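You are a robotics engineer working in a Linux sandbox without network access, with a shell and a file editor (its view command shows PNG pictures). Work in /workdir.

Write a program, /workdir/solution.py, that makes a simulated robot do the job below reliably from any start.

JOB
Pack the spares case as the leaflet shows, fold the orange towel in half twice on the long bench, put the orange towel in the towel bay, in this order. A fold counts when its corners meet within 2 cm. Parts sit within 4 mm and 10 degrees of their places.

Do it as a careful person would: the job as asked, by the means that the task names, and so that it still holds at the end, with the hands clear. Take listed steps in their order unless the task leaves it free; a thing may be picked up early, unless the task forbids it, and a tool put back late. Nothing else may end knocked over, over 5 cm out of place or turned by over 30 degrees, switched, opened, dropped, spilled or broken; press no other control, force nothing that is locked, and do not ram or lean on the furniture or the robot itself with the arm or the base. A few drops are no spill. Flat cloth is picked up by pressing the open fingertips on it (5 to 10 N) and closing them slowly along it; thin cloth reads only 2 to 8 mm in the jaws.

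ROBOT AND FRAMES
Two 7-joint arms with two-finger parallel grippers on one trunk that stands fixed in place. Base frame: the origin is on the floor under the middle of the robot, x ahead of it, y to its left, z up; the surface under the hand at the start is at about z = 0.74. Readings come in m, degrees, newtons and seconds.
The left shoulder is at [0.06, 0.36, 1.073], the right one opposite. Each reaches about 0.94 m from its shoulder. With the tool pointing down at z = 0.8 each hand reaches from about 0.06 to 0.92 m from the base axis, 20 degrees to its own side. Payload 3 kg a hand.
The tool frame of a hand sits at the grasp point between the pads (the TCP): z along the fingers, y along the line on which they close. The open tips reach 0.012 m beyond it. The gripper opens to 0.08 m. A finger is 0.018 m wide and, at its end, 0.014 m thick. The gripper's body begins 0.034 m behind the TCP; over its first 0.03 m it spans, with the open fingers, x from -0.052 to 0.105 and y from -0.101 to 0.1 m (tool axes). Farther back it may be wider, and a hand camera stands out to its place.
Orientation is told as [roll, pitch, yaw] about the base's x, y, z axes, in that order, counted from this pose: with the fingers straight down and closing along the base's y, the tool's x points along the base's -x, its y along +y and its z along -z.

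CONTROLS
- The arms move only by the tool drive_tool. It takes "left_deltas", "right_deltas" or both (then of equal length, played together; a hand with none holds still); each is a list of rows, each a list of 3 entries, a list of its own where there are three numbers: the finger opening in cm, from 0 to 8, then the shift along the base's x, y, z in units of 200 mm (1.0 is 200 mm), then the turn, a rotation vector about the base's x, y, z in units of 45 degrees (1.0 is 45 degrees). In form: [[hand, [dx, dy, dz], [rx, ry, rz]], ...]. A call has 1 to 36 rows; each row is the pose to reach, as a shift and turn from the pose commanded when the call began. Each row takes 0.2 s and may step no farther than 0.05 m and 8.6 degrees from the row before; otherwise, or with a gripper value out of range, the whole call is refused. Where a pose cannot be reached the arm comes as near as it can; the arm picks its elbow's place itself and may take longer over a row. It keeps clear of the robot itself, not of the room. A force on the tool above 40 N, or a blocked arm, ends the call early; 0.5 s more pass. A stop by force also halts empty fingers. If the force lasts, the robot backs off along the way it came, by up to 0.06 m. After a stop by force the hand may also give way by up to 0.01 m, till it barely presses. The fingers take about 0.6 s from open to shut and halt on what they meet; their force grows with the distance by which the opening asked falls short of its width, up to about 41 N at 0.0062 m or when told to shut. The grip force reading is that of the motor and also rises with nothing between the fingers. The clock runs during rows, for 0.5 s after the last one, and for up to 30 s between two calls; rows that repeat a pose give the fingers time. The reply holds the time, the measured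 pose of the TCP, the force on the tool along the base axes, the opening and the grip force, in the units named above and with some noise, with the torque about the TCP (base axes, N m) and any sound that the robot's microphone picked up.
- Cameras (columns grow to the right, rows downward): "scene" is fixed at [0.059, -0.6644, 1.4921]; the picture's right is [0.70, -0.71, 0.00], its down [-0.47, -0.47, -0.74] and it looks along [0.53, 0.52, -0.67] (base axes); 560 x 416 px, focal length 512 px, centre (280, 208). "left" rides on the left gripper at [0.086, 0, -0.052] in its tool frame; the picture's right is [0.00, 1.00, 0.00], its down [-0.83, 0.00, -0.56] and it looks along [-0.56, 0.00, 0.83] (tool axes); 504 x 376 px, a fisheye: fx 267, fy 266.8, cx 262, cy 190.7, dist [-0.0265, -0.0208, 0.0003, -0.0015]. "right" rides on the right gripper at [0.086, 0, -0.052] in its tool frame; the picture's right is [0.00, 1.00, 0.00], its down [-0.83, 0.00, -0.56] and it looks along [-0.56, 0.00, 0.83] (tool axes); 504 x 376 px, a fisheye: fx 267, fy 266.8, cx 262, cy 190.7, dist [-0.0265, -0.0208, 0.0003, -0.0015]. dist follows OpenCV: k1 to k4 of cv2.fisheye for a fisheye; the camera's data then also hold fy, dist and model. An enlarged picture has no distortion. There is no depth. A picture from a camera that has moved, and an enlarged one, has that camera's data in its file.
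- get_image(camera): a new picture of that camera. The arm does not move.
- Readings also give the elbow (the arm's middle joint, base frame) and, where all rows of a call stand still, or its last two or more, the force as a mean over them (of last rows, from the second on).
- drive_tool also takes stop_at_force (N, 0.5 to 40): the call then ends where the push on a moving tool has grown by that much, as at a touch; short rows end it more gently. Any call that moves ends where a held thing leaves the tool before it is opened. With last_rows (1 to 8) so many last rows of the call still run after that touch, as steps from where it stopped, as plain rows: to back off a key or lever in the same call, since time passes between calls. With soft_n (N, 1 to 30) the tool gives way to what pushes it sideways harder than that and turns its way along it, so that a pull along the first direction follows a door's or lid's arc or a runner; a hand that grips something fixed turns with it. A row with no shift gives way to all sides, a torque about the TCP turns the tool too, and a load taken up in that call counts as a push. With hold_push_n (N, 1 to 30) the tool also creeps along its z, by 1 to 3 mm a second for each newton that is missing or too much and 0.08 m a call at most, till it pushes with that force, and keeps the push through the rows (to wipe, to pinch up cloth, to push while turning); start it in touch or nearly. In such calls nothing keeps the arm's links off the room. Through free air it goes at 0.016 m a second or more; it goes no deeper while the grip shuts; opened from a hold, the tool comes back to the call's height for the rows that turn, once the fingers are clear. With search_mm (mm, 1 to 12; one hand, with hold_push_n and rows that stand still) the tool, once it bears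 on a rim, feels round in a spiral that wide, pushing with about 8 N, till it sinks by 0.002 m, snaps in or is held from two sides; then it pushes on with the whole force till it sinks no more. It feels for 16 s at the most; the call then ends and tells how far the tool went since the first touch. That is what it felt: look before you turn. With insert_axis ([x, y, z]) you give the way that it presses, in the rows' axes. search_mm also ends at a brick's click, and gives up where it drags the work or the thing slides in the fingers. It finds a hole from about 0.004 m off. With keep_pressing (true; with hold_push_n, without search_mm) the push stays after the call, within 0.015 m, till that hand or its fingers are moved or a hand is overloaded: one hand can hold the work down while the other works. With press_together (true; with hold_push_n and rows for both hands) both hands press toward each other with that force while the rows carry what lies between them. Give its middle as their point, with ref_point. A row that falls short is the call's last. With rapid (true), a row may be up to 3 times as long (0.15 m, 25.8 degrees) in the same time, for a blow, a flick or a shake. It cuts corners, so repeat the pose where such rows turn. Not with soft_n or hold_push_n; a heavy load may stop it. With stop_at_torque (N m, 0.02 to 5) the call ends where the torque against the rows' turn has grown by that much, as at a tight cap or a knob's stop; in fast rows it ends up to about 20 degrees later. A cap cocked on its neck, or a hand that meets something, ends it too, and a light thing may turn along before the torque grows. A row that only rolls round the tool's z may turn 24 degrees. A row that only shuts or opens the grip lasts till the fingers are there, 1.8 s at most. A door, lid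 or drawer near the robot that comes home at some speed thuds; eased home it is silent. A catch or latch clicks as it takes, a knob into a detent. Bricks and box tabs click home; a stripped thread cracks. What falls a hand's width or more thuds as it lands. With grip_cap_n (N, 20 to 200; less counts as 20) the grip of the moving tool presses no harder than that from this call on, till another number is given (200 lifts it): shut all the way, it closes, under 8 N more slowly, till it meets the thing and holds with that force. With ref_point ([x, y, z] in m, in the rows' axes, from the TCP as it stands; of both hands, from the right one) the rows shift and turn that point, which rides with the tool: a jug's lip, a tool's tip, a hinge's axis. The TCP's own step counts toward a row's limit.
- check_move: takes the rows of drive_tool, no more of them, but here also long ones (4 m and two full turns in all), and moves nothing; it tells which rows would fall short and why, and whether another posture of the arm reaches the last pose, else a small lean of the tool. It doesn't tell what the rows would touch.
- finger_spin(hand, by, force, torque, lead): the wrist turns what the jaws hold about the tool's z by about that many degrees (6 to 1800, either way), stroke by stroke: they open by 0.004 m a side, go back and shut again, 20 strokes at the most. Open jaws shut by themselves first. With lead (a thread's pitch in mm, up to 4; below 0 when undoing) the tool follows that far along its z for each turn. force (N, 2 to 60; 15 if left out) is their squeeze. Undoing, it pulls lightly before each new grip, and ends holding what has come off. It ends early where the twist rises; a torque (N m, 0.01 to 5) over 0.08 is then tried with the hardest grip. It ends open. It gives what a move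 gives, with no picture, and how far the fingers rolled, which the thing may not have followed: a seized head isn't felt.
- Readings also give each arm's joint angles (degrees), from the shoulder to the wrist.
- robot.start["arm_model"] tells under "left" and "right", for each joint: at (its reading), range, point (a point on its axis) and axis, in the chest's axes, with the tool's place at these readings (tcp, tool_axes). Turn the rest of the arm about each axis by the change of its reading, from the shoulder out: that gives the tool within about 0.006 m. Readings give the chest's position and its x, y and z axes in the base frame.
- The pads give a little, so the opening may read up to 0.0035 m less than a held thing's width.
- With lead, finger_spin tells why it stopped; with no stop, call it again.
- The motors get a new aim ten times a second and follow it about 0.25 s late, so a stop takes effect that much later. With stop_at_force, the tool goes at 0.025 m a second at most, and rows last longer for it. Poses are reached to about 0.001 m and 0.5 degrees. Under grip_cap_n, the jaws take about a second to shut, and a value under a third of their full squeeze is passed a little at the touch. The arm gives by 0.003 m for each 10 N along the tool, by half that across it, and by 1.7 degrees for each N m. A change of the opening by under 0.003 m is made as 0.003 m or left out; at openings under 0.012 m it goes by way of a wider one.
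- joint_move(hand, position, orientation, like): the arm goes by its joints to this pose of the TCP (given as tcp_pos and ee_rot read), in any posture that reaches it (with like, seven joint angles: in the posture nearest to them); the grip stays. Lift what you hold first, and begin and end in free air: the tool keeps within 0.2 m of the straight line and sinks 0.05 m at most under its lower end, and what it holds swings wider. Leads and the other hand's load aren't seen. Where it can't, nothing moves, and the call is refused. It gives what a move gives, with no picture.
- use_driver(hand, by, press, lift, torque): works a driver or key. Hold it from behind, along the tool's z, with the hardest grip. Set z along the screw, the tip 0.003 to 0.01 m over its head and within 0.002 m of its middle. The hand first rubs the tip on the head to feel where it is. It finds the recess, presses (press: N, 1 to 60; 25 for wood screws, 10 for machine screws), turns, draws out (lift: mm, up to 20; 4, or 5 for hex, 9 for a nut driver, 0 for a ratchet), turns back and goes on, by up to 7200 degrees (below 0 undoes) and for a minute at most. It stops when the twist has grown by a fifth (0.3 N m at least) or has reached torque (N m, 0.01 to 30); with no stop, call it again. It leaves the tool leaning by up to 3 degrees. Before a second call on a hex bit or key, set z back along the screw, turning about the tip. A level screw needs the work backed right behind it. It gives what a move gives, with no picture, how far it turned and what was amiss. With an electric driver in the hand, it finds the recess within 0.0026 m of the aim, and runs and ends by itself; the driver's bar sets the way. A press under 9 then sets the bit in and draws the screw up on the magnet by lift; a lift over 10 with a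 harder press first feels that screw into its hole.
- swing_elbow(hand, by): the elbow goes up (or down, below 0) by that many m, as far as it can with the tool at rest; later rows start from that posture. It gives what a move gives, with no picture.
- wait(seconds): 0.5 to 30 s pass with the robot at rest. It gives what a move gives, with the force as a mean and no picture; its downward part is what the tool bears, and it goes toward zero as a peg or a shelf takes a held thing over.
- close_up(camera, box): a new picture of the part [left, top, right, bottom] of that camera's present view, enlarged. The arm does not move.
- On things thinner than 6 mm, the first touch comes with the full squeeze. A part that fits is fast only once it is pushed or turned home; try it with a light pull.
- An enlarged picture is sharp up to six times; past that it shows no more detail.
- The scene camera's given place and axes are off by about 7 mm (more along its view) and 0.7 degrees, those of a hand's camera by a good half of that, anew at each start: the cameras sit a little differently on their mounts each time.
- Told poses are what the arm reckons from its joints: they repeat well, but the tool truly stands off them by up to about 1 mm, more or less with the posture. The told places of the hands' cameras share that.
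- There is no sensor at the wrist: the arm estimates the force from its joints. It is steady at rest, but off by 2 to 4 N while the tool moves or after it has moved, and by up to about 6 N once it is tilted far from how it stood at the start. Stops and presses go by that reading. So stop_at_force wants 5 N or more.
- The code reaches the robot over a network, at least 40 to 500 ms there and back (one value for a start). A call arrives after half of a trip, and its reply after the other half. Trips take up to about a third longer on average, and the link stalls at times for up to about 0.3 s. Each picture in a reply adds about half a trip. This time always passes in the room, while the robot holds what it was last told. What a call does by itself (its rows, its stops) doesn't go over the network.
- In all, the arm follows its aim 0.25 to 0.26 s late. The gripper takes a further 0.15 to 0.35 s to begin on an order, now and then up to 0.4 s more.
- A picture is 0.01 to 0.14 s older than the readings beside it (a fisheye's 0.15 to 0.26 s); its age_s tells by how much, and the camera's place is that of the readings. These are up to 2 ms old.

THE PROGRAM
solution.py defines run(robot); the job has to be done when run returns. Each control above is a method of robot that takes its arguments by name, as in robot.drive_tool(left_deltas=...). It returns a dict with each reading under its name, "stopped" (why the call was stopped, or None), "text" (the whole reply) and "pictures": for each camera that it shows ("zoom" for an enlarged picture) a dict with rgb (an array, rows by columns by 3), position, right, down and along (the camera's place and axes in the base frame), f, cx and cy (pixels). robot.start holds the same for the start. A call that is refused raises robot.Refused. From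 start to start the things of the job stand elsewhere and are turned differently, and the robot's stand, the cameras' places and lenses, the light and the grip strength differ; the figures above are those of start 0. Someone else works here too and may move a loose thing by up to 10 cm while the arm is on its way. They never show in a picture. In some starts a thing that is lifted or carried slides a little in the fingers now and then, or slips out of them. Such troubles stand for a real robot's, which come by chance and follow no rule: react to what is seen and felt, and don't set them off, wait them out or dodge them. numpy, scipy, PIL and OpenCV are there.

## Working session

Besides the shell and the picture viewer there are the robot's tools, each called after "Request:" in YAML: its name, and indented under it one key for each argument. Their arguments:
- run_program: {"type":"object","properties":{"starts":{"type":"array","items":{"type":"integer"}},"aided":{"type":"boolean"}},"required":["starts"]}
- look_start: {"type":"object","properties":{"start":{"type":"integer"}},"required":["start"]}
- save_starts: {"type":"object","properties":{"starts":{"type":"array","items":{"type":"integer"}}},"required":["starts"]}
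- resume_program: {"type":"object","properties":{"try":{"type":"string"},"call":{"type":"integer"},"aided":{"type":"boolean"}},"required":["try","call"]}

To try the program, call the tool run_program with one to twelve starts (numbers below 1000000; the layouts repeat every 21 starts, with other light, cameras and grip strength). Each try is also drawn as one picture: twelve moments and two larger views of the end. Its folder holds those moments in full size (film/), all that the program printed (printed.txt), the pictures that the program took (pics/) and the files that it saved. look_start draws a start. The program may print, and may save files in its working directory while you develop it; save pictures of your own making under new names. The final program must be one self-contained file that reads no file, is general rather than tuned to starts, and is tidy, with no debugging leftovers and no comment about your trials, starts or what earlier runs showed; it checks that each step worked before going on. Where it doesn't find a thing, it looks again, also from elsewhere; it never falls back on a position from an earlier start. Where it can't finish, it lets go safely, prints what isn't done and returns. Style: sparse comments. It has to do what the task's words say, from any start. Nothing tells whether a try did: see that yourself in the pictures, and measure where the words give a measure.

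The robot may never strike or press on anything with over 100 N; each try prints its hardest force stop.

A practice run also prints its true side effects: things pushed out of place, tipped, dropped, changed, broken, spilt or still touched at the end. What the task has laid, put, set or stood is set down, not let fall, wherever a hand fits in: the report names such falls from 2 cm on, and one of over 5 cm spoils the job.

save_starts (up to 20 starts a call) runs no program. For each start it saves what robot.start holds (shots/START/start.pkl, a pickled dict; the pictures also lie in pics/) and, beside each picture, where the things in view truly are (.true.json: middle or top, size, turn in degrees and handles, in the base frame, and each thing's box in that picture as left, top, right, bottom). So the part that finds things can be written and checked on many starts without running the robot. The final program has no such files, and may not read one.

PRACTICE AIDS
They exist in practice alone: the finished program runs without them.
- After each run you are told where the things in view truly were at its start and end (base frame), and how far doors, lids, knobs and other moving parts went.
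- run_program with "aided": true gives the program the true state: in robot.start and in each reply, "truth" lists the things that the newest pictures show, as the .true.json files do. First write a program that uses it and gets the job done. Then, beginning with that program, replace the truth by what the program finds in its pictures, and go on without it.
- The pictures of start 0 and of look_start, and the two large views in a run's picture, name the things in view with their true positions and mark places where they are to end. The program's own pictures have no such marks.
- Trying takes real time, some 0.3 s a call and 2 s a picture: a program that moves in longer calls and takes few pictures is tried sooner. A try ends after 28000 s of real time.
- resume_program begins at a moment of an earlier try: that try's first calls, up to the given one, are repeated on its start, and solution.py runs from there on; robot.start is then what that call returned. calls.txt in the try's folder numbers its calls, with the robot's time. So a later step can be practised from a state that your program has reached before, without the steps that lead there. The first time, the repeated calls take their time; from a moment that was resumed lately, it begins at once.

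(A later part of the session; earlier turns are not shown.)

```bash
cd /workdir && cat src/10_edges.py src/15_calibrate.py src/20_shapes.py src/30_site.py
```

```text
# ---------------------------------------------------------------- fitting outlines to edges

def find_edges(view, image, pixels, normals, reach, signed):
    """For outline points: how far along its normal the nearest strong edge lies (px), and how clear it is (0 to 1)."""
    step = max(reach / 8, 0.7)
    offsets = np.arange(-9, 10) * step
    sideways = normals[:, ::-1] * [1, -1]
    spots = pixels[:, None] + offsets[:, None] * normals[:, None]
    profile = sum(view.sample(image, spots + k * step * sideways[:, None]) for k in (-1, 0, 1)) / 3
    change = profile[:, 2:] - profile[:, :-2]
    if signed:
        strength = np.maximum(change, 0)
    else:
        strength = norm(change) / (0.12 + 0.5 * (profile[:, 2:] + profile[:, :-2]).mean(-1))
    strength = strength * view.sees(spots)[:, 1:-1]
    rank = strength ** 0.7 * np.exp(-0.5 * (offsets[1:-1] / (7 * step)) ** 2)
    peak = (strength[:, 1:-1] >= strength[:, :-2]) & (strength[:, 1:-1] >= strength[:, 2:])
    best = (rank[:, 1:-1] * peak).argmax(1) + 1
    rows = np.arange(len(best))
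    before, top, after = (strength[rows, best + k] for k in (-1, 0, 1))
    shift = np.clip(0.5 * (before - after) / np.minimum(before - 2 * top + after, -1e-6), -0.5, 0.5)
    clear = np.clip((top - 0.02) / (0.06 if signed else 0.16), 0, 1) * peak[rows, best - 1]
    return offsets[best + 1] + shift * step, clear


def snap(x, views, outline, project, reaches, prior, feature=None):
    """Refine parameters until a model's outline lies on the pictures' edges.

    outline(x, view) gives model points and their tangents, project(x, view, points) their pixels, and prior(x)
    residuals in standard deviations. Reaches are in m. Also returns, per view, the share of the outline
    that found its edge and the number of points in sight.
    """
    x = np.array(x, float)
    support = []
    for reach in reaches:
        matches = []
        for view in views:
            points, tangents, distance = outline(x, view)
            pixels = project(x, view, points)
            seen = view.sees(pixels, 4) if len(pixels) else np.zeros(0, bool)
            if seen.sum() < 4:
                continue
            points, pixels = points[seen], pixels[seen]
            normals = unit(project(x, view, points + 1e-4 * tangents[seen]) - pixels)[:, ::-1] * [1, -1]
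            scale = view.focal[0] / distance
            image = feature(view) if feature else view.colour()
            gap, clear = find_edges(view, image, pixels, normals, reach * scale, feature is not None)
            matches.append((view, points, normals, np.sum(pixels * normals, 1) + gap, clear,
                            max(reach * scale / 3, 1.0), max(0.0007 * scale, 1.3)))
        if not matches:
            return x, []

        def residuals(x):
            return np.concatenate([(np.sum(project(x, view, points) * normals, 1) - goal) / soft
                                   for view, points, normals, goal, _, soft, _ in matches])

        clear = np.concatenate([match[4] for match in matches])
        for _ in range(3):
            r, p = residuals(x), prior(x)
            steps = np.eye(len(x)) * 1e-5
            J = np.array([residuals(x + e) - r for e in steps]).T / 1e-5
            P = np.array([prior(x + e) - p for e in steps]).T / 1e-5
            w = 0.3 * clear / (1 + r ** 2) ** 1.5
            x -= np.linalg.solve(J.T @ (J * w[:, None]) + P.T @ P + 1e-3 * np.eye(len(x)), J.T @ (w * r) + P.T @ p)
        support = [(np.mean(clear * (np.abs(np.sum(project(x, view, points) * normals, 1) - goal) < near)), len(goal))
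                   for view, points, normals, goal, clear, _, near in matches]
    return x, support


def mean_support(support):
    return sum(share * count for share, count in support) / max(sum(count for _, count in support), 1)


def rounded_box(half_x, half_y, radius, spacing):
    """Points and tangents, anticlockwise, round a rectangle with rounded corners."""
    points, tangents = [], []
    for k, corner in enumerate(np.array([[1, 1], [-1, 1], [-1, -1], [1, -1]]) * [half_x - radius, half_y - radius]):
        count = max(int(1.57 * radius / spacing), 2)
        t = (k + (np.arange(count) + 0.5) / count) * np.pi / 2
        points += list(corner + radius * np.c_[np.cos(t), np.sin(t)])
        tangents += list(np.c_[-np.sin(t), np.cos(t)])
        out, along = bearing(90 * k + 90)[:2], bearing(90 * k + 180)[:2]
        length = 2 * ((half_y if k % 2 else half_x) - radius)
        count = int(length / spacing)
        points += [corner + radius * out + along * length * (i + 0.5) / count for i in range(count)]
        tangents += [along] * count
    return np.pad(points, ((0, 0), (0, 1))), np.pad(tangents, ((0, 0), (0, 1)))
# ---------------------------------------------------------------- calibrating the hand cameras on the fingers

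# Straight edges of a finger as its camera sees them: two ends each, in mm, y outward from the pad's face.
FINGER_EDGES = np.array([
    [[7.35, 2.0, 10.4], [7.4, 13.0, 10.45]],
    [[-8.7, 2.0, -5.7], [-8.75, 9.0, -5.8]],
    [[8.35, 9.4, -4.5], [8.3, 9.4, 7.0]],
    [[8.55, 14.45, -4.5], [8.55, 14.35, 7.0]],
    [[-7.35, 8.05, -5.8], [7.65, 8.25, -5.75]],
    [[8.9, 16.5, -7.5], [10.0, 24.55, -21.3]],
    [[-9.3, 10.55, -7.75], [-10.3, 19.45, -22.5]],
]) / 1000


def finger_outline(view):
    p, R = view.tool
    t = np.linspace(0, 1, 10)[:, None]
    start, run = FINGER_EDGES[:, :1], np.diff(FINGER_EDGES, axis=1)
    points = (start + t * run).reshape(-1, 3) + [0, view.opening / 2, 0]
    tangents = np.repeat(unit(run[:, 0]), len(t), axis=0)
    return np.r_[points, points * [1, -1, 1]] @ R.T + p, np.r_[tangents, tangents * [1, -1, 1]] @ R.T


def fit_mount(views):
    """The error of a camera's told place and axes, and how well the fingers bear it out."""
    shifts = np.array(list(itertools.product(np.arange(-0.012, 0.0121, 0.0012), repeat=3)))
    score = np.zeros(len(shifts))
    for view in views:
        view.remount(np.zeros(6))
        points, tangents = (a[::3] for a in finger_outline(view))
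        normals = unit(view.project(points + 1e-4 * tangents) - view.project(points))[:, ::-1] * [1, -1]
        soft = cv2.GaussianBlur(view.colour(), (0, 0), 2.0)
        pixels = view.project(points - (shifts @ view.axes.T)[:, None])
        a, b = view.sample(soft, pixels + 3 * normals), view.sample(soft, pixels - 3 * normals)
        score += np.minimum(norm(a - b) / (0.12 + 0.5 * (a + b).mean(-1)), 0.6).mean(1)

    def project(x, view, points):
        view.remount(x)
        return view.project(points)

    mount, support = snap(np.r_[shifts[score.argmax()], 0, 0, 0], views,
                          lambda x, view: (*finger_outline(view), 0.105), project,
                          [0.002, 0.0015, 0.001, 0.0007], lambda x: np.r_[x[:3] / 0.004, x[3:] / 0.004])
    return mount, mean_support(support)


def calibrate(rig):
    views = {hand: [] for hand in SIDE}
    for opening in (0.08, 0.045, 0.01):
        rig.set_grip(SIDE, [opening] * 4)
        for hand in SIDE:
            p, R = rig.pose(hand)
            views[hand].append(rig.look(hand, p - 0.008 * R[:, 2], opening / 2 + 0.028))
    rig.set_grip(SIDE, [0.08] * 3)
    for hand in SIDE:
        rig.mount[hand], _ = fit_mount(views[hand])
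# ---------------------------------------------------------------- the parts

class Shape:
    """A part turned from a profile of (height, radius, stretch along x, material up to the next row), in mm."""

    def __init__(self, name, pocket, key, profile):
        self.name = name
        self.pocket = np.array(pocket) / 1000
        self.key = key
        self.materials = [row[3] for row in profile[:-1]]
        self.z, self.r, self.stretch = np.array([row[:3] for row in profile], float).T / 1000
        self.height = self.z.max()
        self.z -= self.height / 2
        self.radius = (self.r + self.stretch).max()
        self.round = not self.stretch.any()
        self.rings = np.array([self.ring(i, np.radians(np.arange(7.5, 360, 15))) for i in range(len(self.z))])
        self.levels = np.linspace(-self.height / 2, self.height / 2, 140)
        rising = self.z + 1e-9 * np.arange(len(self.z))
        self.widths = [np.interp(self.levels.clip(rising[0] + 1e-5, rising[-1] - 1e-5), rising, w)
                       for w in (self.r, self.stretch)]
        self.skin = np.concatenate([self.level_ring(z) for z in np.linspace(-0.5, 0.5, int(self.height / 0.006) + 2)
                                    * self.height] + [self.rings[self.r.argmax(), ::2], [[0, 0, self.height / 2]]])

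    def ring(self, i, t):
        c = np.cos(t)
        return np.c_[np.sign(c) * self.stretch[i] + self.r[i] * c, self.r[i] * np.sin(t), np.full(len(t), self.z[i])]

    def width_at(self, z):
        return [np.interp(z, self.levels, w) for w in self.widths]

    def level_ring(self, z):
        r, stretch = self.width_at(z)
        t = np.radians(np.arange(15, 360, 30))
        return np.c_[np.sign(np.cos(t)) * stretch + r * np.cos(t), r * np.sin(t), np.full(len(t), z)]

    def holds(self, points, margin=0.0):
        r, stretch = self.width_at(points[..., 2])
        off = np.hypot(np.maximum(np.abs(points[..., 0]) - stretch, 0), points[..., 1])
        return (np.abs(points[..., 2]) < self.height / 2 + margin) & (off < r + margin)

    def facing(self, i, t, eye):
        """Positive where the band above row i faces the eye."""
        dz, dr, ds = (w[i + 1] - w[i] for w in (self.z, self.r, self.stretch))
        normals = np.c_[np.cos(t) * dz, np.sin(t) * dz, -dr - np.abs(np.cos(t)) * ds]
        return np.sum(unit(normals) * unit(eye - self.ring(i, t)), 1)

    def outline(self, eye):
        """Points and tangents of the edges that show from an eye, all in the part's own frame."""
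        points, tangents = [], []
        fine = np.radians(np.arange(1.0, 362, 2))
        for i, material in enumerate(self.materials):
            if material == "lug":
                break
            length = self.z[i + 1] - self.z[i]
            if length > 0.002:
                front = self.facing(i, fine, eye) > 0
                t = fine[:-1][front[1:] != front[:-1]] + np.radians(1)
                count = int(length / 0.0015)
                for a, b in zip(self.ring(i, t), self.ring(i + 1, t)):
                    points.append(a + (b - a) * (np.arange(count)[:, None] + 0.5) / count)
                    tangents.append(np.tile(unit(b - a), (count, 1)))
        for i in range(1, len(self.materials)):
            below, above = self.materials[i - 1:i + 1]
            if below == "lug":
                break
            count = int(np.pi * self.r[i] / 0.003) * 4
            t = (np.arange(count) + 0.5) * 2 * np.pi / count
            ring, along = self.ring(i, t), np.c_[-np.sin(t), np.cos(t), 0 * t]
            if self.stretch[i]:
                side = np.tile(np.linspace(-0.9, 0.9, 10) * self.stretch[i], 2)
                t = np.r_[t, np.repeat([np.pi / 2, -np.pi / 2], 10)]
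                ring = np.r_[ring, np.c_[side, self.r[i] * np.sin(t[count:]), np.full(20, self.z[i])]]
                along = np.r_[along, np.tile([1.0, 0, 0], (20, 1))]
            lower, upper = self.facing(i - 1, t, eye) > 0, self.facing(i, t, eye) > 0
            shown = (lower != upper) | (lower & (below != above) & (above != "lug"))
            points.append(ring[shown])
            tangents.append(along[shown])
        points, tangents = np.concatenate(points), np.concatenate(tangents)
        ray = points[:, None] + unit(eye - points)[:, None] * np.arange(0.001, 0.06, 0.0015)[:, None]
        free = ~self.holds(ray, -0.0003).any(1)
        return points[free], tangents[free]

    def paint(self, canvas, rings, eye_level, values):
        """Fill the bands' values into a picture, far ones first, given the rings' pixels."""
        rings = np.int32(np.clip(rings, -2000, 2000) * 16)
        middle = (self.z[1:] + self.z[:-1]) / 2
        widening = np.diff(self.r) > 0
        order = np.where(middle < eye_level, 1, -1) * np.arange(len(middle)) * 1e-6 - np.abs(middle - eye_level)
        for i in np.argsort(order):
            flat = self.z[i] == self.z[i + 1]
            if self.materials[i] != "lug" and not (flat and widening[i] == (middle[i] < eye_level)):
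                cv2.fillConvexPoly(canvas, cv2.convexHull(rings[i:i + 2].reshape(-1, 2)), values[i], shift=4)


def turned(*rows):
    return [(z, r, 0, material) for z, r, material in rows]


# The leaflet's steps 2 to 4, with each part's pocket in the case's frame (x, y, half width; mm).
STEPS = [[
    Shape("line spool", (60, -41, 22.2), "blue", turned(
        (0, 0, "hole"), (0, 9, "blue"), (0, 20.5, "blue"), (3, 20.5, "blue"), (3, 17.5, "white"), (23, 17.5, "blue"),
        (23, 20.5, "blue"), (26, 20.5, "blue"), (26, 9, "hole"), (26, 0, None))),
    Shape("seal pot", (0, -41, 17), "orange", turned(
        (0, 0, "white"), (0, 15, "white"), (30.5, 15, "orange"), (30.5, 15.5, "orange"), (40, 15.5, "orange"),
        (40, 0, None))),
    Shape("grease pot", (-62, -41, 21), "green", turned(
        (0, 0, "white"), (0, 19, "white"), (22.5, 19, "green"), (22.5, 19.5, "green"), (32, 19.5, "green"),
        (32, 0, None))),
], [
    Shape("mouthpiece", (-58, -97, 9.5), "pink", [
        (0, 0, 6.5, "hole"), (0, 5, 6.5, "pink"), (0, 7.5, 6.5, "pink"), (20, 7.5, 6.5, "pink"),
        (28, 11.5, 13, "pink"), (30, 11.5, 13, "lug"), (30, 3, 18, "lug"), (39, 3, 18, "lug"), (39, 0, 18, None)]),
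    Shape("marker beacon", (62, -97, 12.5), "red", turned(
        (0, 0, "black"), (0, 11, "black"), (38, 11, "steel"), (44, 11, "steel"), (44, 10, "red"), (54, 9.5, "red"),
        (61, 5.5, "red"), (62, 0, None))),
    Shape("defog bottle", (6, -97, 15.3), "teal", turned(
        (0, 0, "teal"), (0, 12, "teal"), (1.5, 13.5, "teal"), (48, 13.5, "teal"), (55, 7, "white"), (55, 8, "white"),
        (69, 8, "white"), (69, 0, None))),
], [
    Shape("valve insert", (25, -145, 12.6), "brass", turned(
        (0, 0, "hole"), (0, 5, "brass"), (0, 11, "brass"), (24, 11, "brass"), (24, 8.8, "black"), (24, 6.3, "brass"),
        (24, 4.2, "hole"), (24, 0, None))),
    Shape("valve stopper", (-25, -145, 12.6), "black", turned(
        (0, 0, "black"), (0, 10.5, "black"), (15, 10.5, "black"), (15, 14.3, "black"), (30, 14.3, "black"),
        (30, 0, None))),
    Shape("inflator nipple", (68, -145, 9.2), "steel", turned(
        (0, 0, "steel"), (0, 5, "steel"), (9, 5, "steel"), (9, 7.7, "steel"), (28, 7.7, "steel"), (28, 4.4, "steel"),
        (43, 4.4, "steel"), (43, 0, None))),
    Shape("torch battery", (-68, -145, 10.5), "purple", turned(
        (0, 0, "hole"), (0, 6, "purple"), (0, 9, "purple"), (64.5, 9, "purple"), (64.5, 5.5, "hole"),
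        (64.5, 0, None))),
]]
SHAPES = [shape for step in STEPS for shape in step]


class Part:
    """A shape at a pose: its middle and its axes."""

    def __init__(self, shape, centre, axes):
        self.shape, self.centre, self.axes = shape, np.array(centre, float), axes
        self.axis = axes[:, 2]
        self.support = 0.0

    def world(self, points):
        return points @ self.axes.T + self.centre

    def local(self, points):
        return (points - self.centre) @ self.axes

    def skin(self):
        return self.world(self.shape.skin)

    def bottom(self):
        return self.world(self.shape.rings)[..., 2].min()

    def tilt(self):
        return angle(self.axis, UP)

    def moved(self, x):
        return Part(self.shape, self.centre + x[:3], turn(x[3:6]) @ self.axes)

    def carried(self, source, target):
        """The part after the frame that holds it has gone from one pose to another."""
        change = target[1] @ source[1].T
        return Part(self.shape, target[0] + change @ (self.centre - source[0]), change @ self.axes)


def snap_part(part, views, reaches, prior=None):
    """Fit a part to the edges in views; prior(part) gives further residuals."""
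    def outline(x, view):
        return *part.shape.outline(part.moved(x).local(view.eye)), norm(view.eye - part.centre)

    def held_back(x):
        return np.r_[x[:3] / 0.02, x[3:] / 0.5, prior(part.moved(x)) if prior else []]

    x, support = snap(np.zeros(6), views, outline, lambda x, view, points: view.project(part.moved(x).world(points)),
                      reaches, held_back)
    found = part.moved(x)
    found.support = mean_support(support)
    return found
# ---------------------------------------------------------------- the bench and what stands on it

BENCH_HALF, BOARD_HALF, CASE_HALF, LEAFLET_HALF = (0.94, 0.389), (0.08, 0.155), (0.098, 0.176), (0.21, 0.095)
BOARD_TOP, FLOOR, FOAM, RIM = BENCH + 0.008, BENCH + 0.005, BENCH + 0.017, BENCH + 0.03
BAY = np.array([0, 0.082, FLOOR])


class Slab:
    """A rectangle on the bench; its own frame keeps the base frame's heights."""

    def __init__(self, centre, yaw, half):
        self.centre, self.yaw, self.half = at(centre, 0), yaw, np.array(half)
        self.axes = spin(yaw)

    def world(self, points):
        return np.asarray(points) @ self.axes.T + self.centre

    def local(self, points):
        return (points - self.centre) @ self.axes

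    def distance(self, points):
        d = np.abs(self.local(points)[..., :2]) - self.half
        return norm(np.maximum(d, 0)) + np.minimum(d.max(-1), 0)

    def border(self, z, spacing=0.008):
        return self.world(rounded_box(*self.half, 0.002, spacing)[0] + z * UP)


class Site:
    """Where things are. The case's y points to its towel bay, the bench's and the leaflet's away from the robot."""

    def __init__(self, bench, board, case, leaflet):
        self.bench, self.board, self.case, self.leaflet = bench, board, case, leaflet
        self.parts = {}

    def obstacles(self, without=None):
        divider = [[x, -0.009, RIM] for x in np.arange(-0.09, 0.1, 0.008)]
        points = [self.case.border(RIM), self.case.border(RIM - 0.012), self.case.world(divider)]
        if self.leaflet:
            points.append(self.leaflet.world([[x, -0.095 + 0.134 * t, BENCH + 0.265 * t]
                                              for x in np.linspace(-0.21, 0.21, 22) for t in np.linspace(0, 1, 16)]))
        return np.concatenate(points + [part.skin() for shape, part in self.parts.items() if shape is not without])

    def room(self, points):
        """The distance to the nearest thing that stands on the bench, or to its edge."""
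        slabs = [slab.distance(points) for slab in (self.board, self.case, self.leaflet) if slab]
        return np.min(slabs + [-self.bench.distance(points)], axis=0)

    def spots(self, spacing=0.015):
        """A grid of free points on the bench in front of the robot."""
        grid = np.array([[x, y, BENCH] for x in np.arange(0.3, 0.85, spacing) for y in np.arange(-0.4, 0.3, spacing)])
        return grid[self.room(grid) > 0.03]
```

```bash
cd /workdir && cat src/60_cloth.py src/70_towel.py
```

```text
# ---------------------------------------------------------------- seeing the towel

def blur(image, sigma):
    return cv2.GaussianBlur(np.float32(image), (0, 0), sigma)


class Corner:
    """A tip of the towel's outline: the directions and lengths of its two edges, and how like a real corner it is."""

    def __init__(self, point, ways, lengths, score):
        self.point, self.ways, self.lengths, self.score = point, ways, lengths, score
        self.inward = unit(ways[0] + ways[1])


class Cloth:
    """The towel from above: its outline, and its height over the bench from the parallax of its weave."""
    CELL, HALF, PITCH = 0.00125, 0.27, 0.002

    def __init__(self, views, middle):
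        steps = np.arange(-self.HALF, self.HALF, self.CELL)
        self.origin = middle[:2] - self.HALF
        self.xy = np.dstack(np.meshgrid(middle[0] + steps, middle[1] + steps))
        votes, sights, bench, weaves = 0, 0, True, []
        for view in views:
            pixels = view.project(self.plane(0.004))
            seen, tone = view.sees(pixels), view.sample(view.tone(), pixels)
            warm = tone[seen & (tone[..., 0] > 0.05) & (tone[..., 1] < -0.03) & (tone[..., 1] > -0.6)]
            if len(warm) < 1000:
                raise Trouble("the bench is not in sight")
            tone = view.tone() - np.median(warm[warm[:, 0] <= np.percentile(warm[:, 0], 60)], axis=0)
            orange = (tone[..., 0] > 0.15) & (tone[..., 1] < 0.05) & (tone[..., 1] > -0.75)
            wood = norm(tone[..., :2]) < 0.1
            plain = ndimage.binary_erosion(orange, iterations=3) | ndimage.binary_erosion(wood, iterations=5)
            grey = np.log(np.float32(view.rgb).mean(-1) + 5)
            weaves.append(np.tanh((blur(grey, 0.7) - blur(grey, 2.2)) / 0.015) * (plain & ~view.hidden))
            votes += seen * view.sample(np.float32(orange), pixels)
            sights += seen
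            bench &= seen & (view.sample(np.float32(wood), pixels) > 0.5)
        mask = cv2.morphologyEx(np.uint8(votes > 0.6 * sights), cv2.MORPH_OPEN, np.ones((3, 3)))
        contours, _ = cv2.findContours(mask, cv2.RETR_EXTERNAL, cv2.CHAIN_APPROX_NONE)
        contour = max(contours, key=cv2.contourArea, default=None)
        self.area = 0 if contour is None else cv2.contourArea(contour) * self.CELL ** 2
        if self.area < 0.004:
            raise Trouble("the towel is not in sight")
        self.mask = cv2.drawContours(np.zeros_like(mask), [contour], 0, 1, -1) > 0
        self.whole = not (ndimage.binary_dilation(self.mask, iterations=3) & ~ndimage.binary_erosion(sights > 0)).any()
        self.centre = at(self.xy[self.mask].mean(0), BENCH)
        self.outline = self.trace(self.origin + contour[:, 0] * self.CELL)
        self.height = self.relief(views, weaves, ndimage.binary_erosion(bench, iterations=16))
        self.corners = self.find_corners()

    def plane(self, height):
        return np.dstack([self.xy, np.full(self.xy.shape[:2], BENCH + height)])

    def trace(self, points):
        """Evenly spaced points, anticlockwise."""
        if cv2.contourArea(np.float32(points), True) < 0:
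            points = points[::-1]
        points = ndimage.gaussian_filter1d(points, 1.2, axis=0, mode="wrap")
        run = np.r_[0, np.cumsum(norm(np.diff(points, axis=0)))]
        even = np.arange(0, run[-1], self.PITCH)
        return np.c_[np.interp(even, run, points[:, 0]), np.interp(even, run, points[:, 1]), np.full(len(even), BENCH)]

    def relief(self, views, weaves, wood):
        levels = np.arange(-0.008, 0.052, 0.0015)
        match = []
        for level in levels:
            layers = [view.sample(weave, view.project(self.plane(level))) for view, weave in zip(views, weaves)]
            power = sum(layer ** 2 for layer in layers)
            agreement = blur(sum(layers) ** 2 - power, 3.2) / (blur(power, 3.2) + 0.05)
            match.append(agreement + 0.7 * blur(agreement, 8))
        match = np.array(match)
        fine = np.arange(levels[0], 0.008, 0.0002)
        on_wood = ndimage.map_coordinates(match[:, wood].sum(1), [(fine - levels[0]) / 0.0015])
        return ndimage.median_filter(levels[match.argmax(0)], 5) - fine[on_wood.argmax()]

    def read(self, grid, points):
        cells = np.rint((np.asarray(points)[..., :2] - self.origin) / self.CELL).astype(int).clip(0, len(grid) - 1)
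        return grid[cells[..., 1], cells[..., 0]]

    def find_corners(self):
        line = self.outline
        ahead, behind = (unit(np.roll(line, -k, axis=0) - line) for k in (11, -11))
        tip = np.where(np.cross(ahead, behind)[:, 2] > 0, angle(ahead, behind), 180)
        corners = []
        for i in np.nonzero((tip < 128) & (tip == ndimage.minimum_filter1d(tip, 17, mode="wrap")))[0]:
            sides = [line[(i + sign * np.arange(140)) % len(line)] for sign in (1, -1)]
            ways = [unit(side[13:20].mean(0) - side[3:8].mean(0)) for side in sides]
            point = line[i] - 0.001 * unit(ways[0] + ways[1])
            lengths, rough = [], 0
            for side, way, sign in zip(sides, ways, (1, -1)):
                along = unit(side[8:] - side[:-8])
                bent = angle(along[2:], unit(side[10:] - point)) > 28
                lengths.append(norm(side[(bent.argmax() if bent.any() else 130) + 6] - point))
                rough += np.abs((side[2:20] - point) @ np.cross(UP, way)).mean()
            patch = [point + a * ways[0] + b * ways[1] for a in (0.01, 0.02, 0.03) for b in (0.01, 0.02, 0.03)]
            thick = max(np.median(self.read(self.height, patch)) - 0.007, 0)
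            score = np.exp(-((angle(*ways) - 90) / 20) ** 2 - (rough / 0.006) ** 2) / (1 + (thick / 0.005) ** 2)
            corners.append(Corner(point, ways, lengths, score))
        return corners

    def quad(self):
        """Corners of the four straight sides that fit the outline, and how far the outline strays from them."""
        line = self.outline[:, :2]
        box = cv2.boxPoints(cv2.minAreaRect(np.float32(line))).astype(float)
        sides = []
        for a, b in zip(box, np.roll(box, -1, axis=0)):
            along = unit(b - a)
            run, off = (line - a) @ along / norm(b - a), np.abs((line - a) @ [-along[1], along[0]])
            near = line[(run > 0.1) & (run < 0.9) & (off < 0.03)]
            if len(near) < 10:
                return np.c_[box, np.full(4, BENCH)], 1.0
            vx, vy, x, y = cv2.fitLine(np.float32(near), cv2.DIST_L1, 0, 1e-4, 1e-3).ravel()
            sides.append([-vy, vx, vx * y - vy * x])
        sides = np.array(sides, float)
        corners = np.array([np.linalg.lstsq(sides[[i - 1, i], :2], sides[[i - 1, i], 2])[0] for i in range(4)])
        stray = max(norm(line - corners[:, None]).min(1).max(), np.abs(line @ sides[:, :2].T - sides[:, 2]).min(1).max())
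        return np.c_[corners, np.full(4, BENCH)], stray
# ---------------------------------------------------------------- handling the towel

class Towel:
    """Spreads the towel, folds it by lifting it along each fold line, and stows it."""
    EDGE, INSET, LAYER = 0.275, 0.02, 0.006

    def __init__(self, rig, site, place):
        self.rig, self.site, self.place = rig, site, place
        self.obstacles = site.obstacles()
        self.missed = []

    def look(self, reach=0.24):
        rig = self.rig
        for _ in range(3):
            middle, plans = at(self.place, BENCH), []
            for hand in SIDE:
                yaw = heading(middle - SHOULDER[hand])
                eyes = middle + np.array([[-0.13, -0.07, 0], [-0.13, 0.07, 0], [-0.03, 0, 0]]) @ spin(yaw).T
                eyes[:, 2] += 0.13 + 1.1 * reach
                plans.append((max(viewpoint(hand, eye, middle, yaw)[1] for eye in eyes) + 0.05 * SIDE[hand], hand, eyes))
            _, hand, eyes = min(plans, key=lambda plan: plan[0])
            rig.park(OTHER[hand])
            views = []
            for eye in eyes:
                rig.face(hand, eye, middle)
                views.append(rig.look(hand, middle, reach))
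            cloth = Cloth(views, middle)
            self.place = cloth.centre
            if cloth.whole:
                break
            reach = 0.27
        return cloth

    def cost(self, hand, p, R, opening):
        """For stacks of poses: the strain, or more than 1 where the hand would touch something."""
        gap = hand_gaps(p, R, opening, self.obstacles).min(1)
        return np.maximum(strain(hand, p, R), 1 + (0.006 - gap) / 0.02)

    def pinch_pose(self, hand, spot, yaws, width, pitches=(0, -8, 8, 16)):
        """The easiest way to set a hand on a spot, with its cost."""
        options = list(itertools.product(yaws, pitches))
        R = np.array([tool(*option) for option in options])
        p = at(spot, BENCH + self.LAYER) - TIP * R[..., 2]
        cost = self.cost(hand, p, R, width)
        best = np.argmin(np.maximum(cost, 0.5) + [0.006 * abs(pitch - pitches[0]) for _, pitch in options])
        return (p[best], R[best]), cost[best]

    def pinch_poses(self, holds, width):
        """Poses for two hands at (spot, direction to the other hand), whether the hands swap them, and a cost."""
        plans = []
        pitches = (0, -8, 8, 16) if norm(holds[0][0] - holds[1][0]) > 0.15 else (-8, -15)
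        for swap in (1, -1):
            found = {hand: self.pinch_pose(hand, spot, [heading(way)], width, pitches)
                     for hand, (spot, way) in zip(SIDE, holds[::swap])}
            poses = {hand: pose for hand, (pose, _) in found.items()}
            crossed = heading(poses["left"][0] - poses["right"][0]) < 0
            cost = max([cost for _, cost in found.values()] + [0.85 - arms_apart(*poses.values()) / 0.1, crossed * 0.8])
            plans.append((cost, swap, poses))
        cost, swap, poses = min(plans, key=lambda plan: plan[0])
        return (poses, swap, cost) if cost < 0.9 else None

    def pinch(self, poses, width, thickness, press=7, least=0.002, toward=np.zeros(3), roll=0):
        """Press the fingertips on the cloth, close them along it and lift; whether every hand holds enough of it.

        With a direction, the hands follow as they close, so that the fingers on that side stay where they are.
        """
        rig = self.rig
        rig.park(*[hand for hand in SIDE if hand not in poses])
        if rig.move_both({hand: [rig.over(hand), (at(p, SAFE), eased(hand, at(p, SAFE), R)), (p + (thickness + 0.015) * UP, R)]
                          for hand, (p, R) in poses.items()}, grip=width):
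            self.missed += [p for p, _ in poses.values()] * 3
            rig.park(*poses)
            return False
        for hand, (p, R) in poses.items():
            for _ in range(3):
                rig.move(hand, (p - 0.015 * UP, R), stop_at_force=6, pace=0.3)
                if rig.pose(hand)[0][2] < p[2] + thickness:
                    break
        openings = np.r_[[width] * 3, np.arange(width, 0.016, -0.006), [0] * 4]
        shifts = np.minimum(width - np.r_[width, openings[:-1]], width - 0.01) / 2
        dips = turn(np.radians(roll) * np.minimum(shifts / 0.015, 1)[:, None] ** 1.5 * np.cross(UP, toward))
        rig.drive({hand: [(rig.pose(hand)[0] + shift * toward, dip @ R, g) for g, shift, dip in zip(openings, shifts, dips)]
                   for hand, (_, R) in poses.items()}, hold_push_n=press)
        rig.move_both({hand: [(rig.pose(hand)[0] + 0.025 * UP, R)] for hand, (_, R) in poses.items()}, grip=0, rest=2)
        empty = [hand for hand in poses if rig.opening(hand) < least]
        if empty:
            self.missed += [poses[hand][0] for hand in empty]
            rig.move_both({hand: [(p + thickness * UP, R)] for hand, (p, R) in poses.items()})
            self.release(poses, width)
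        return not empty

    def release(self, hands, width):
        rig = self.rig
        rig.set_grip(hands, list(np.linspace(0.012, width, 4)) + [width] * 2)
        rig.move_both({hand: [rig.over(hand)] for hand in hands})

    def hold_poses(self, middle, line, span, roll=0):
        """Both hands on a line with their cameras outward, rolled about that line."""
        poses = {}
        for hand, side in SIDE.items():
            p = middle + side * span / 2 * bearing(line)
            R = turn(np.radians(roll) * bearing(line)) @ tool(line + 90 + 90 * side, -10 * (span < 0.15))
            poses[hand] = p, eased(hand, p, R)
        return poses

    def lay_options(self, lines, sense, span, width, length, run, hands=SIDE):
        """Ways to lay a cloth of this size, the roomiest first: a score, where the hands end and the heading of their line."""
        spots, options = self.site.spots(), []
        shape = np.array([[x, y, 0] for x in np.linspace(-length - run, 0.025, 7) for y in np.linspace(-0.5, 0.5, 7) * width])
        slack = np.clip(-shape[:, 0] - length, 0, None) * 0.6
        for line in lines:
            way, load = line - 90 * sense, 0
            room = (self.site.room(spots[:, None] + shape @ spin(way).T) + slack).min(1)
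            for hand, (back, rise, leans) in itertools.product(hands, ((0, 0.02, [0]), (length + run, length, [-12, 0, 20]))):
                p = spots + rise * UP + SIDE[hand] * span / 2 * bearing(line) - back * bearing(way)
                R = tool(line + 90 + 90 * SIDE[hand])
                load = np.maximum(load, np.min([strain(hand, p, leaning(hand, p, R, by)) for by in leans], axis=0))
            score = (np.minimum(room, 0.045) - 0.06 * np.maximum(load - 0.4, 0) - 0.3 * np.maximum(load - 0.8, 0)
                     - 0.01 * norm(spots[:, :2] - [0.55, 0]))
            for i in np.argsort(-score)[:40]:
                poses = self.hold_poses(spots[i] + 0.022 * UP, line, span)
                cost = max(self.cost(hand, poses[hand][0][None], poses[hand][1][None], 0.04)[0] for hand in hands)
                options.append((score[i] - (cost > 1), spots[i], line))
        return sorted(options, key=lambda option: -option[0])

    def lay(self, end, line, sense, span, drop, low, run, roll=0):
        """Lift the cloth between both hands and draw it out on the bench, sideways to their line."""
        rig = self.rig
        left, right = (rig.pose(hand)[0] for hand in SIDE)
        middle, line0, span0 = (left + right) / 2, heading(left - right), norm(left - right)
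        way, top = bearing(line - 90 * sense), BENCH + drop + 0.045

        def through(stops, **options):
            poses = [self.hold_poses(*stop) for stop in stops]
            return rig.move_both({hand: [pose[hand] for pose in poses] for hand in SIDE}, **options)

        start, sweep = at(end - (drop + run) * way, top), wrap(line - 90) - wrap(line0 - 90)
        lifted = at(middle, min(top, BENCH + 0.205))
        stops = [(lifted, line0, span0)] + [(at(lifted + t * (start - lifted), top), line0 + t * sweep, span0)
                                            for t in np.linspace(0.2, 1, 5)]
        stopped = through(stops, rest=2)
        if not stopped and span > span0 + 0.004:
            through([(start, line, max(span - 0.015, span0)), (start, line, span)], stop_at_force=9, pace=0.4)
        span = norm(rig.pose("left")[0] - rig.pose("right")[0])
        stops = [(at(end - back * way, BENCH + height), line, span, share * roll * sense) for back, height, share in (
            (drop + run, drop + 0.02, 1), (drop + run - 0.05, 0.72 * drop + 0.025, 1),
            (0.68 * drop + run - 0.05, 0.58 * drop + 0.025, 1), (-0.012, low + 0.02, 0.6), (0, low, 0))]
        if through(stops, rest=2):
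            stopped = True
            through(stops[-2:])
        held = all(rig.opening(hand) > 0.002 for hand in SIDE)
        self.release(SIDE, 0.045)
        self.place = end - drop / 2 * way
        return held and not stopped

    # Spreading

    def edge_holds(self, cloth):
        """Pairs of spots on one edge of the towel, most promising first, with the length of cloth between them."""
        def hold(corner, k):
            return corner.point + self.INSET * corner.ways[k] + 0.03 * corner.ways[1 - k], corner.ways[k]

        plans = []
        for a, b in itertools.permutations([corner for corner in cloth.corners if corner.score > 0.12], 2):
            chord = b.point - a.point
            if 0.13 < norm(chord) < self.EDGE + 0.025:
                skew = max(angle(a.ways[0], chord), angle(b.ways[1], -chord))
                promise = np.sqrt(a.score * b.score) * (0.6 + norm(chord) / self.EDGE) / (1 + (skew / 50) ** 2)
                plans.append((promise, [hold(a, 0), hold(b, 1)], self.EDGE - 2 * self.INSET))
        for corner, k in itertools.product(cloth.corners, (0, 1)):
            length = min(corner.lengths[k], self.EDGE)
            if length > 0.135:
                end = corner.point + (length - 0.02) * corner.ways[k]
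                end = cloth.outline[norm(cloth.outline - end).argmin()]
                along = unit(end - corner.point)
                spot = end + 0.03 * np.cross(UP, along) * (1 - 2 * k)
                holds = [hold(corner, k), (spot, -along)][::1 - 2 * k]
                plans.append((corner.score * length / self.EDGE, holds, 0))
        return sorted(plans, key=lambda plan: -plan[0] * 0.5 ** sum(self.misses(spot) for spot, _ in plan[1]))

    def misses(self, spot):
        return sum(norm((spot - other)[:2]) < 0.015 for other in self.missed)

    def spread_by_edge(self, cloth):
        for promise, holds, span in self.edge_holds(cloth):
            plan = promise > 0.12 and self.pinch_poses(holds, 0.04)
            if plan:
                poses, swap, _ = plan
                if self.pinch(poses, 0.04, max(cloth.read(cloth.height, [spot for spot, _ in holds]).max(), 0) + 0.002):
                    span = max(span, norm(holds[0][0] - holds[1][0]))
                    across = self.site.bench.yaw + 180
                    _, end, line = self.lay_options(across + np.array([0, -12, 12]), -swap, span, self.EDGE, 0.245, 0.05)[0]
                    self.lay(end, line, -swap, span, 0.245, 0.022, 0.05)
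                return True
        return False

    def spread_by_tip(self, cloth):
        """Hang the towel from one point and draw it out, which bares the corner farthest from there."""
        rig, options = self.rig, []
        tips = [(corner.score, corner.point, corner.inward) for corner in cloth.corners]
        tips += [(0, point, unit(cloth.centre - point)) for point in cloth.outline[::25]]
        for (score, point, inward), hand in itertools.product(tips, SIDE):
            spot = point + 0.04 * inward
            pose, cost = self.pinch_pose(hand, spot, heading(inward) + np.array([90, -90]), 0.045)
            worth = score + 3 * norm(point - cloth.centre) - max(cost, 0.5) - 5 * (cost > 0.9) - 0.4 * self.misses(spot)
            options.append((worth, hand, pose, inward))
        worth, hand, pose, inward = max(options, key=lambda option: option[0])
        if worth < -3:
            raise Trouble("the towel lies out of reach")
        if self.pinch({hand: pose}, 0.045, max(cloth.read(cloth.height, pose[0]), 0) + 0.012):
            _, end, line = self.lay_options(self.site.bench.yaw + np.array([180, 165, 195]), -1, 0, 0.2, 0.35, 0, [hand])[0]
            way, yaw = bearing(line + 90), min(line, line - 180, key=lambda yaw: abs(wrap(yaw + 45 * SIDE[hand])))
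            stops = [at(end - back * way, BENCH + height) for back, height in
                     ((0.2, 0.39), (0.35, 0.38), (0.29, 0.28), (0.14, 0.12), (-0.02, 0.045), (0, 0.024))]
            rig.move(hand, rig.over(hand), *[(p, eased(hand, p, tool(yaw))) for p in stops], rest=2)
            self.release([hand], 0.045)
            self.place = end - 0.17 * way

    def spread(self):
        """Returns the towel's picture once it lies flat."""
        for _ in range(16):
            cloth = self.look()
            corners, stray = cloth.quad()
            sides = norm(corners - np.roll(corners, 1, axis=0))
            if stray < 0.014 and sides.min() > 0.93 * self.EDGE and np.percentile(cloth.height[cloth.mask], 80) < 0.011:
                return cloth
            if not self.spread_by_edge(cloth):
                self.spread_by_tip(cloth)
        raise Trouble("the towel does not come to lie flat")

    # Folding

    def end_poses(self, middle, way, span, roll):
        """Both hands across the strip, their wrists leaning outward, and toward its way by roll."""
        across = np.cross(UP, way) * np.sign(way[0])
        return {hand: (middle + side * span / 2 * across,
                       turn(np.radians(roll) * np.cross(UP, way)) @ tool(heading(-side * across), -12))
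                for hand, side in SIDE.items()}

    def end_cost(self, near, far, span):
        """The cost of turning one end of a strip over onto the other."""
        way = unit(far - near)
        cost = 0
        for middle, roll in ((near + 0.018 * UP, P["r0"]), ((near + far) / 2 + 0.11 * UP, P["r0"]), (far + 0.02 * way + 0.045 * UP, P["r1"])):
            poses = self.end_poses(middle, way, span, roll)
            cost = max(cost, 0.85 - arms_apart(*poses.values()) / 0.1,
                       *[self.cost(hand, p[None], R[None], 0.06)[0] for hand, (p, R) in poses.items()])
        return cost

    def fold_once(self, cloth):
        """Pinch the fold line at both ends, lift, and lay the doubled cloth down as a strip that points at the robot."""
        corners, _ = cloth.quad()
        middles = [cloth.outline[norm(cloth.outline - end).argmin()] for end in (corners + np.roll(corners, -1, axis=0)) / 2]
        span, lays = self.EDGE - 2 * self.INSET, []
        for line, sense in itertools.product((15, 25, 35, 145, 155, 165), (1, -1)):
            for score, end, _ in self.lay_options([line], sense, span, self.EDGE, 0.135, 0.05)[:40:4]:
                ends = [end - 0.035 * bearing(line - 90 * sense) + k * self.EDGE / 2 * bearing(line) for k in (1, -1)]
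                lays.append((score - 0.08 * max(min(self.end_cost(*ends[::k], 0.09) for k in (1, -1)), 0.4), end, line, sense))
        _, end, line, sense = max(lays, key=lambda lay: lay[0])
        for pair in sorted([middles[::2], middles[1::2]], key=lambda pair: abs(pair[0][0] - pair[1][0])):
            a, b = sorted(pair, key=lambda point: -point[1])
            along = unit(b - a)
            plan = self.pinch_poses([(a + self.INSET * along, along), (b - self.INSET * along, -along)], 0.04)
            if plan and plan[1] == 1:
                return self.pinch(plan[0], 0.04, self.LAYER) and self.lay(end, line, sense, 0, 0.135, 0.035, 0.05, P['roll'])
        return False

    def fold_again(self, cloth):
        """Take the strip by the corners of one end, lay them on those of the other, and wipe the nipped edge flat."""
        rig = self.rig
        corners, _ = cloth.quad()
        middles = (corners + np.roll(corners, -1, axis=0)) / 2
        sides, ends = sorted([middles[::2], middles[1::2]], key=lambda pair: norm(pair[0] - pair[1]))
        span = norm(sides[0] - sides[1]) - 2 * P["side"]
        near, far = min((ends, ends[::-1]), key=lambda pair: self.end_cost(*pair, span))
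        way = unit(far - near)
        poses = self.end_poses(near + P["inset"] * way + 0.018 * UP, way, span, P["r0"])
        if self.end_cost(near, far, span) > 1 or not self.pinch(poses, P["w"], 2 * self.LAYER, P['press'], 0.003, way, P['dip']):
            return False
        start, end = (rig.pose("left")[0] + rig.pose("right")[0]) / 2, far - P["short"] * way + P["low"] * UP
        arc = [self.end_poses(start + (0.3 - 0.3 * np.cos(np.pi * t) + 0.4 * t) * (end - start) + 0.062 * np.sin(np.pi * t) * UP,
                              way, span, P["r0"] + t * (P["r1"] - P["r0"])) for t in np.linspace(0, 1, 7)[1:]]
        stopped = rig.move_both({hand: [stop[hand] for stop in arc] for hand in SIDE}, rest=1)
        wipe = zip([0, 0.002, 0.008, 0.014, 0.02, 0.026, 0.03, 0.03], [0.014, 0.026, 0.038, 0.05] + [0.06] * 4)
        wipe = list(wipe) + [(shift, 0.06) for shift in np.arange(0.04, P["wipe"], 0.01)]
        stopped = rig.drive({hand: [(p + shift * way, R, g) for shift, g in wipe] for hand, (p, R) in arc[-1].items()}) or stopped
        rig.move_both({hand: [(rig.pose(hand)[0] + 0.06 * UP, R)] for hand, (_, R) in arc[-1].items()})
        self.place = far - 0.07 * way
        return not stopped

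    # Stowing

    def stow(self, corners):
        """Carry the folded towel by a pinch in its middle."""
        rig, case, plans = self.rig, self.site.case, []
        middle, bay = corners.mean(0), case.world(BAY)
        for hand, k in itertools.product(SIDE, range(4)):
            (p, R), cost = self.pinch_pose(hand, middle, [heading(corners[k] - corners[k - 1])], 0.08)
            for yaw in case.yaw + np.arange(0, 360, 90):
                goal = at(bay, FLOOR + 4 * self.LAYER + TIP)
                held = eased(hand, goal, tool(yaw, angle(R[:, 2], -UP) * np.sign(R[2, 0])))
                load = max(cost, self.cost(hand, goal[None], held[None], 0.08)[0], 0.4) + angle(held[:, 2], R[:, 2]) / 100
                plans.append((load + rows_needed(hand, (p, R), (goal, held)) / 300, hand, (p, R), goal, held))
        load, hand, pose, goal, held = min(plans, key=lambda plan: plan[0])
        if not self.pinch({hand: pose}, 0.08, 4 * self.LAYER, 10, 0.012):
            return False
        rig.go({hand: [rig.over(hand), (at(goal, SAFE), held), (goal + 0.03 * UP, held)]}, pace=0.6)
        rig.move(hand, (goal - 0.006 * UP, held), stop_at_force=6, pace=0.3)
        self.release([hand], 0.08)
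        self.place = bay
        return True


P = dict(press=12, dip=-11, roll=45, r0=-8, r1=-8, w=0.052, inset=0.016, side=0.024, short=0.056, low=0.042, wipe=0)
```

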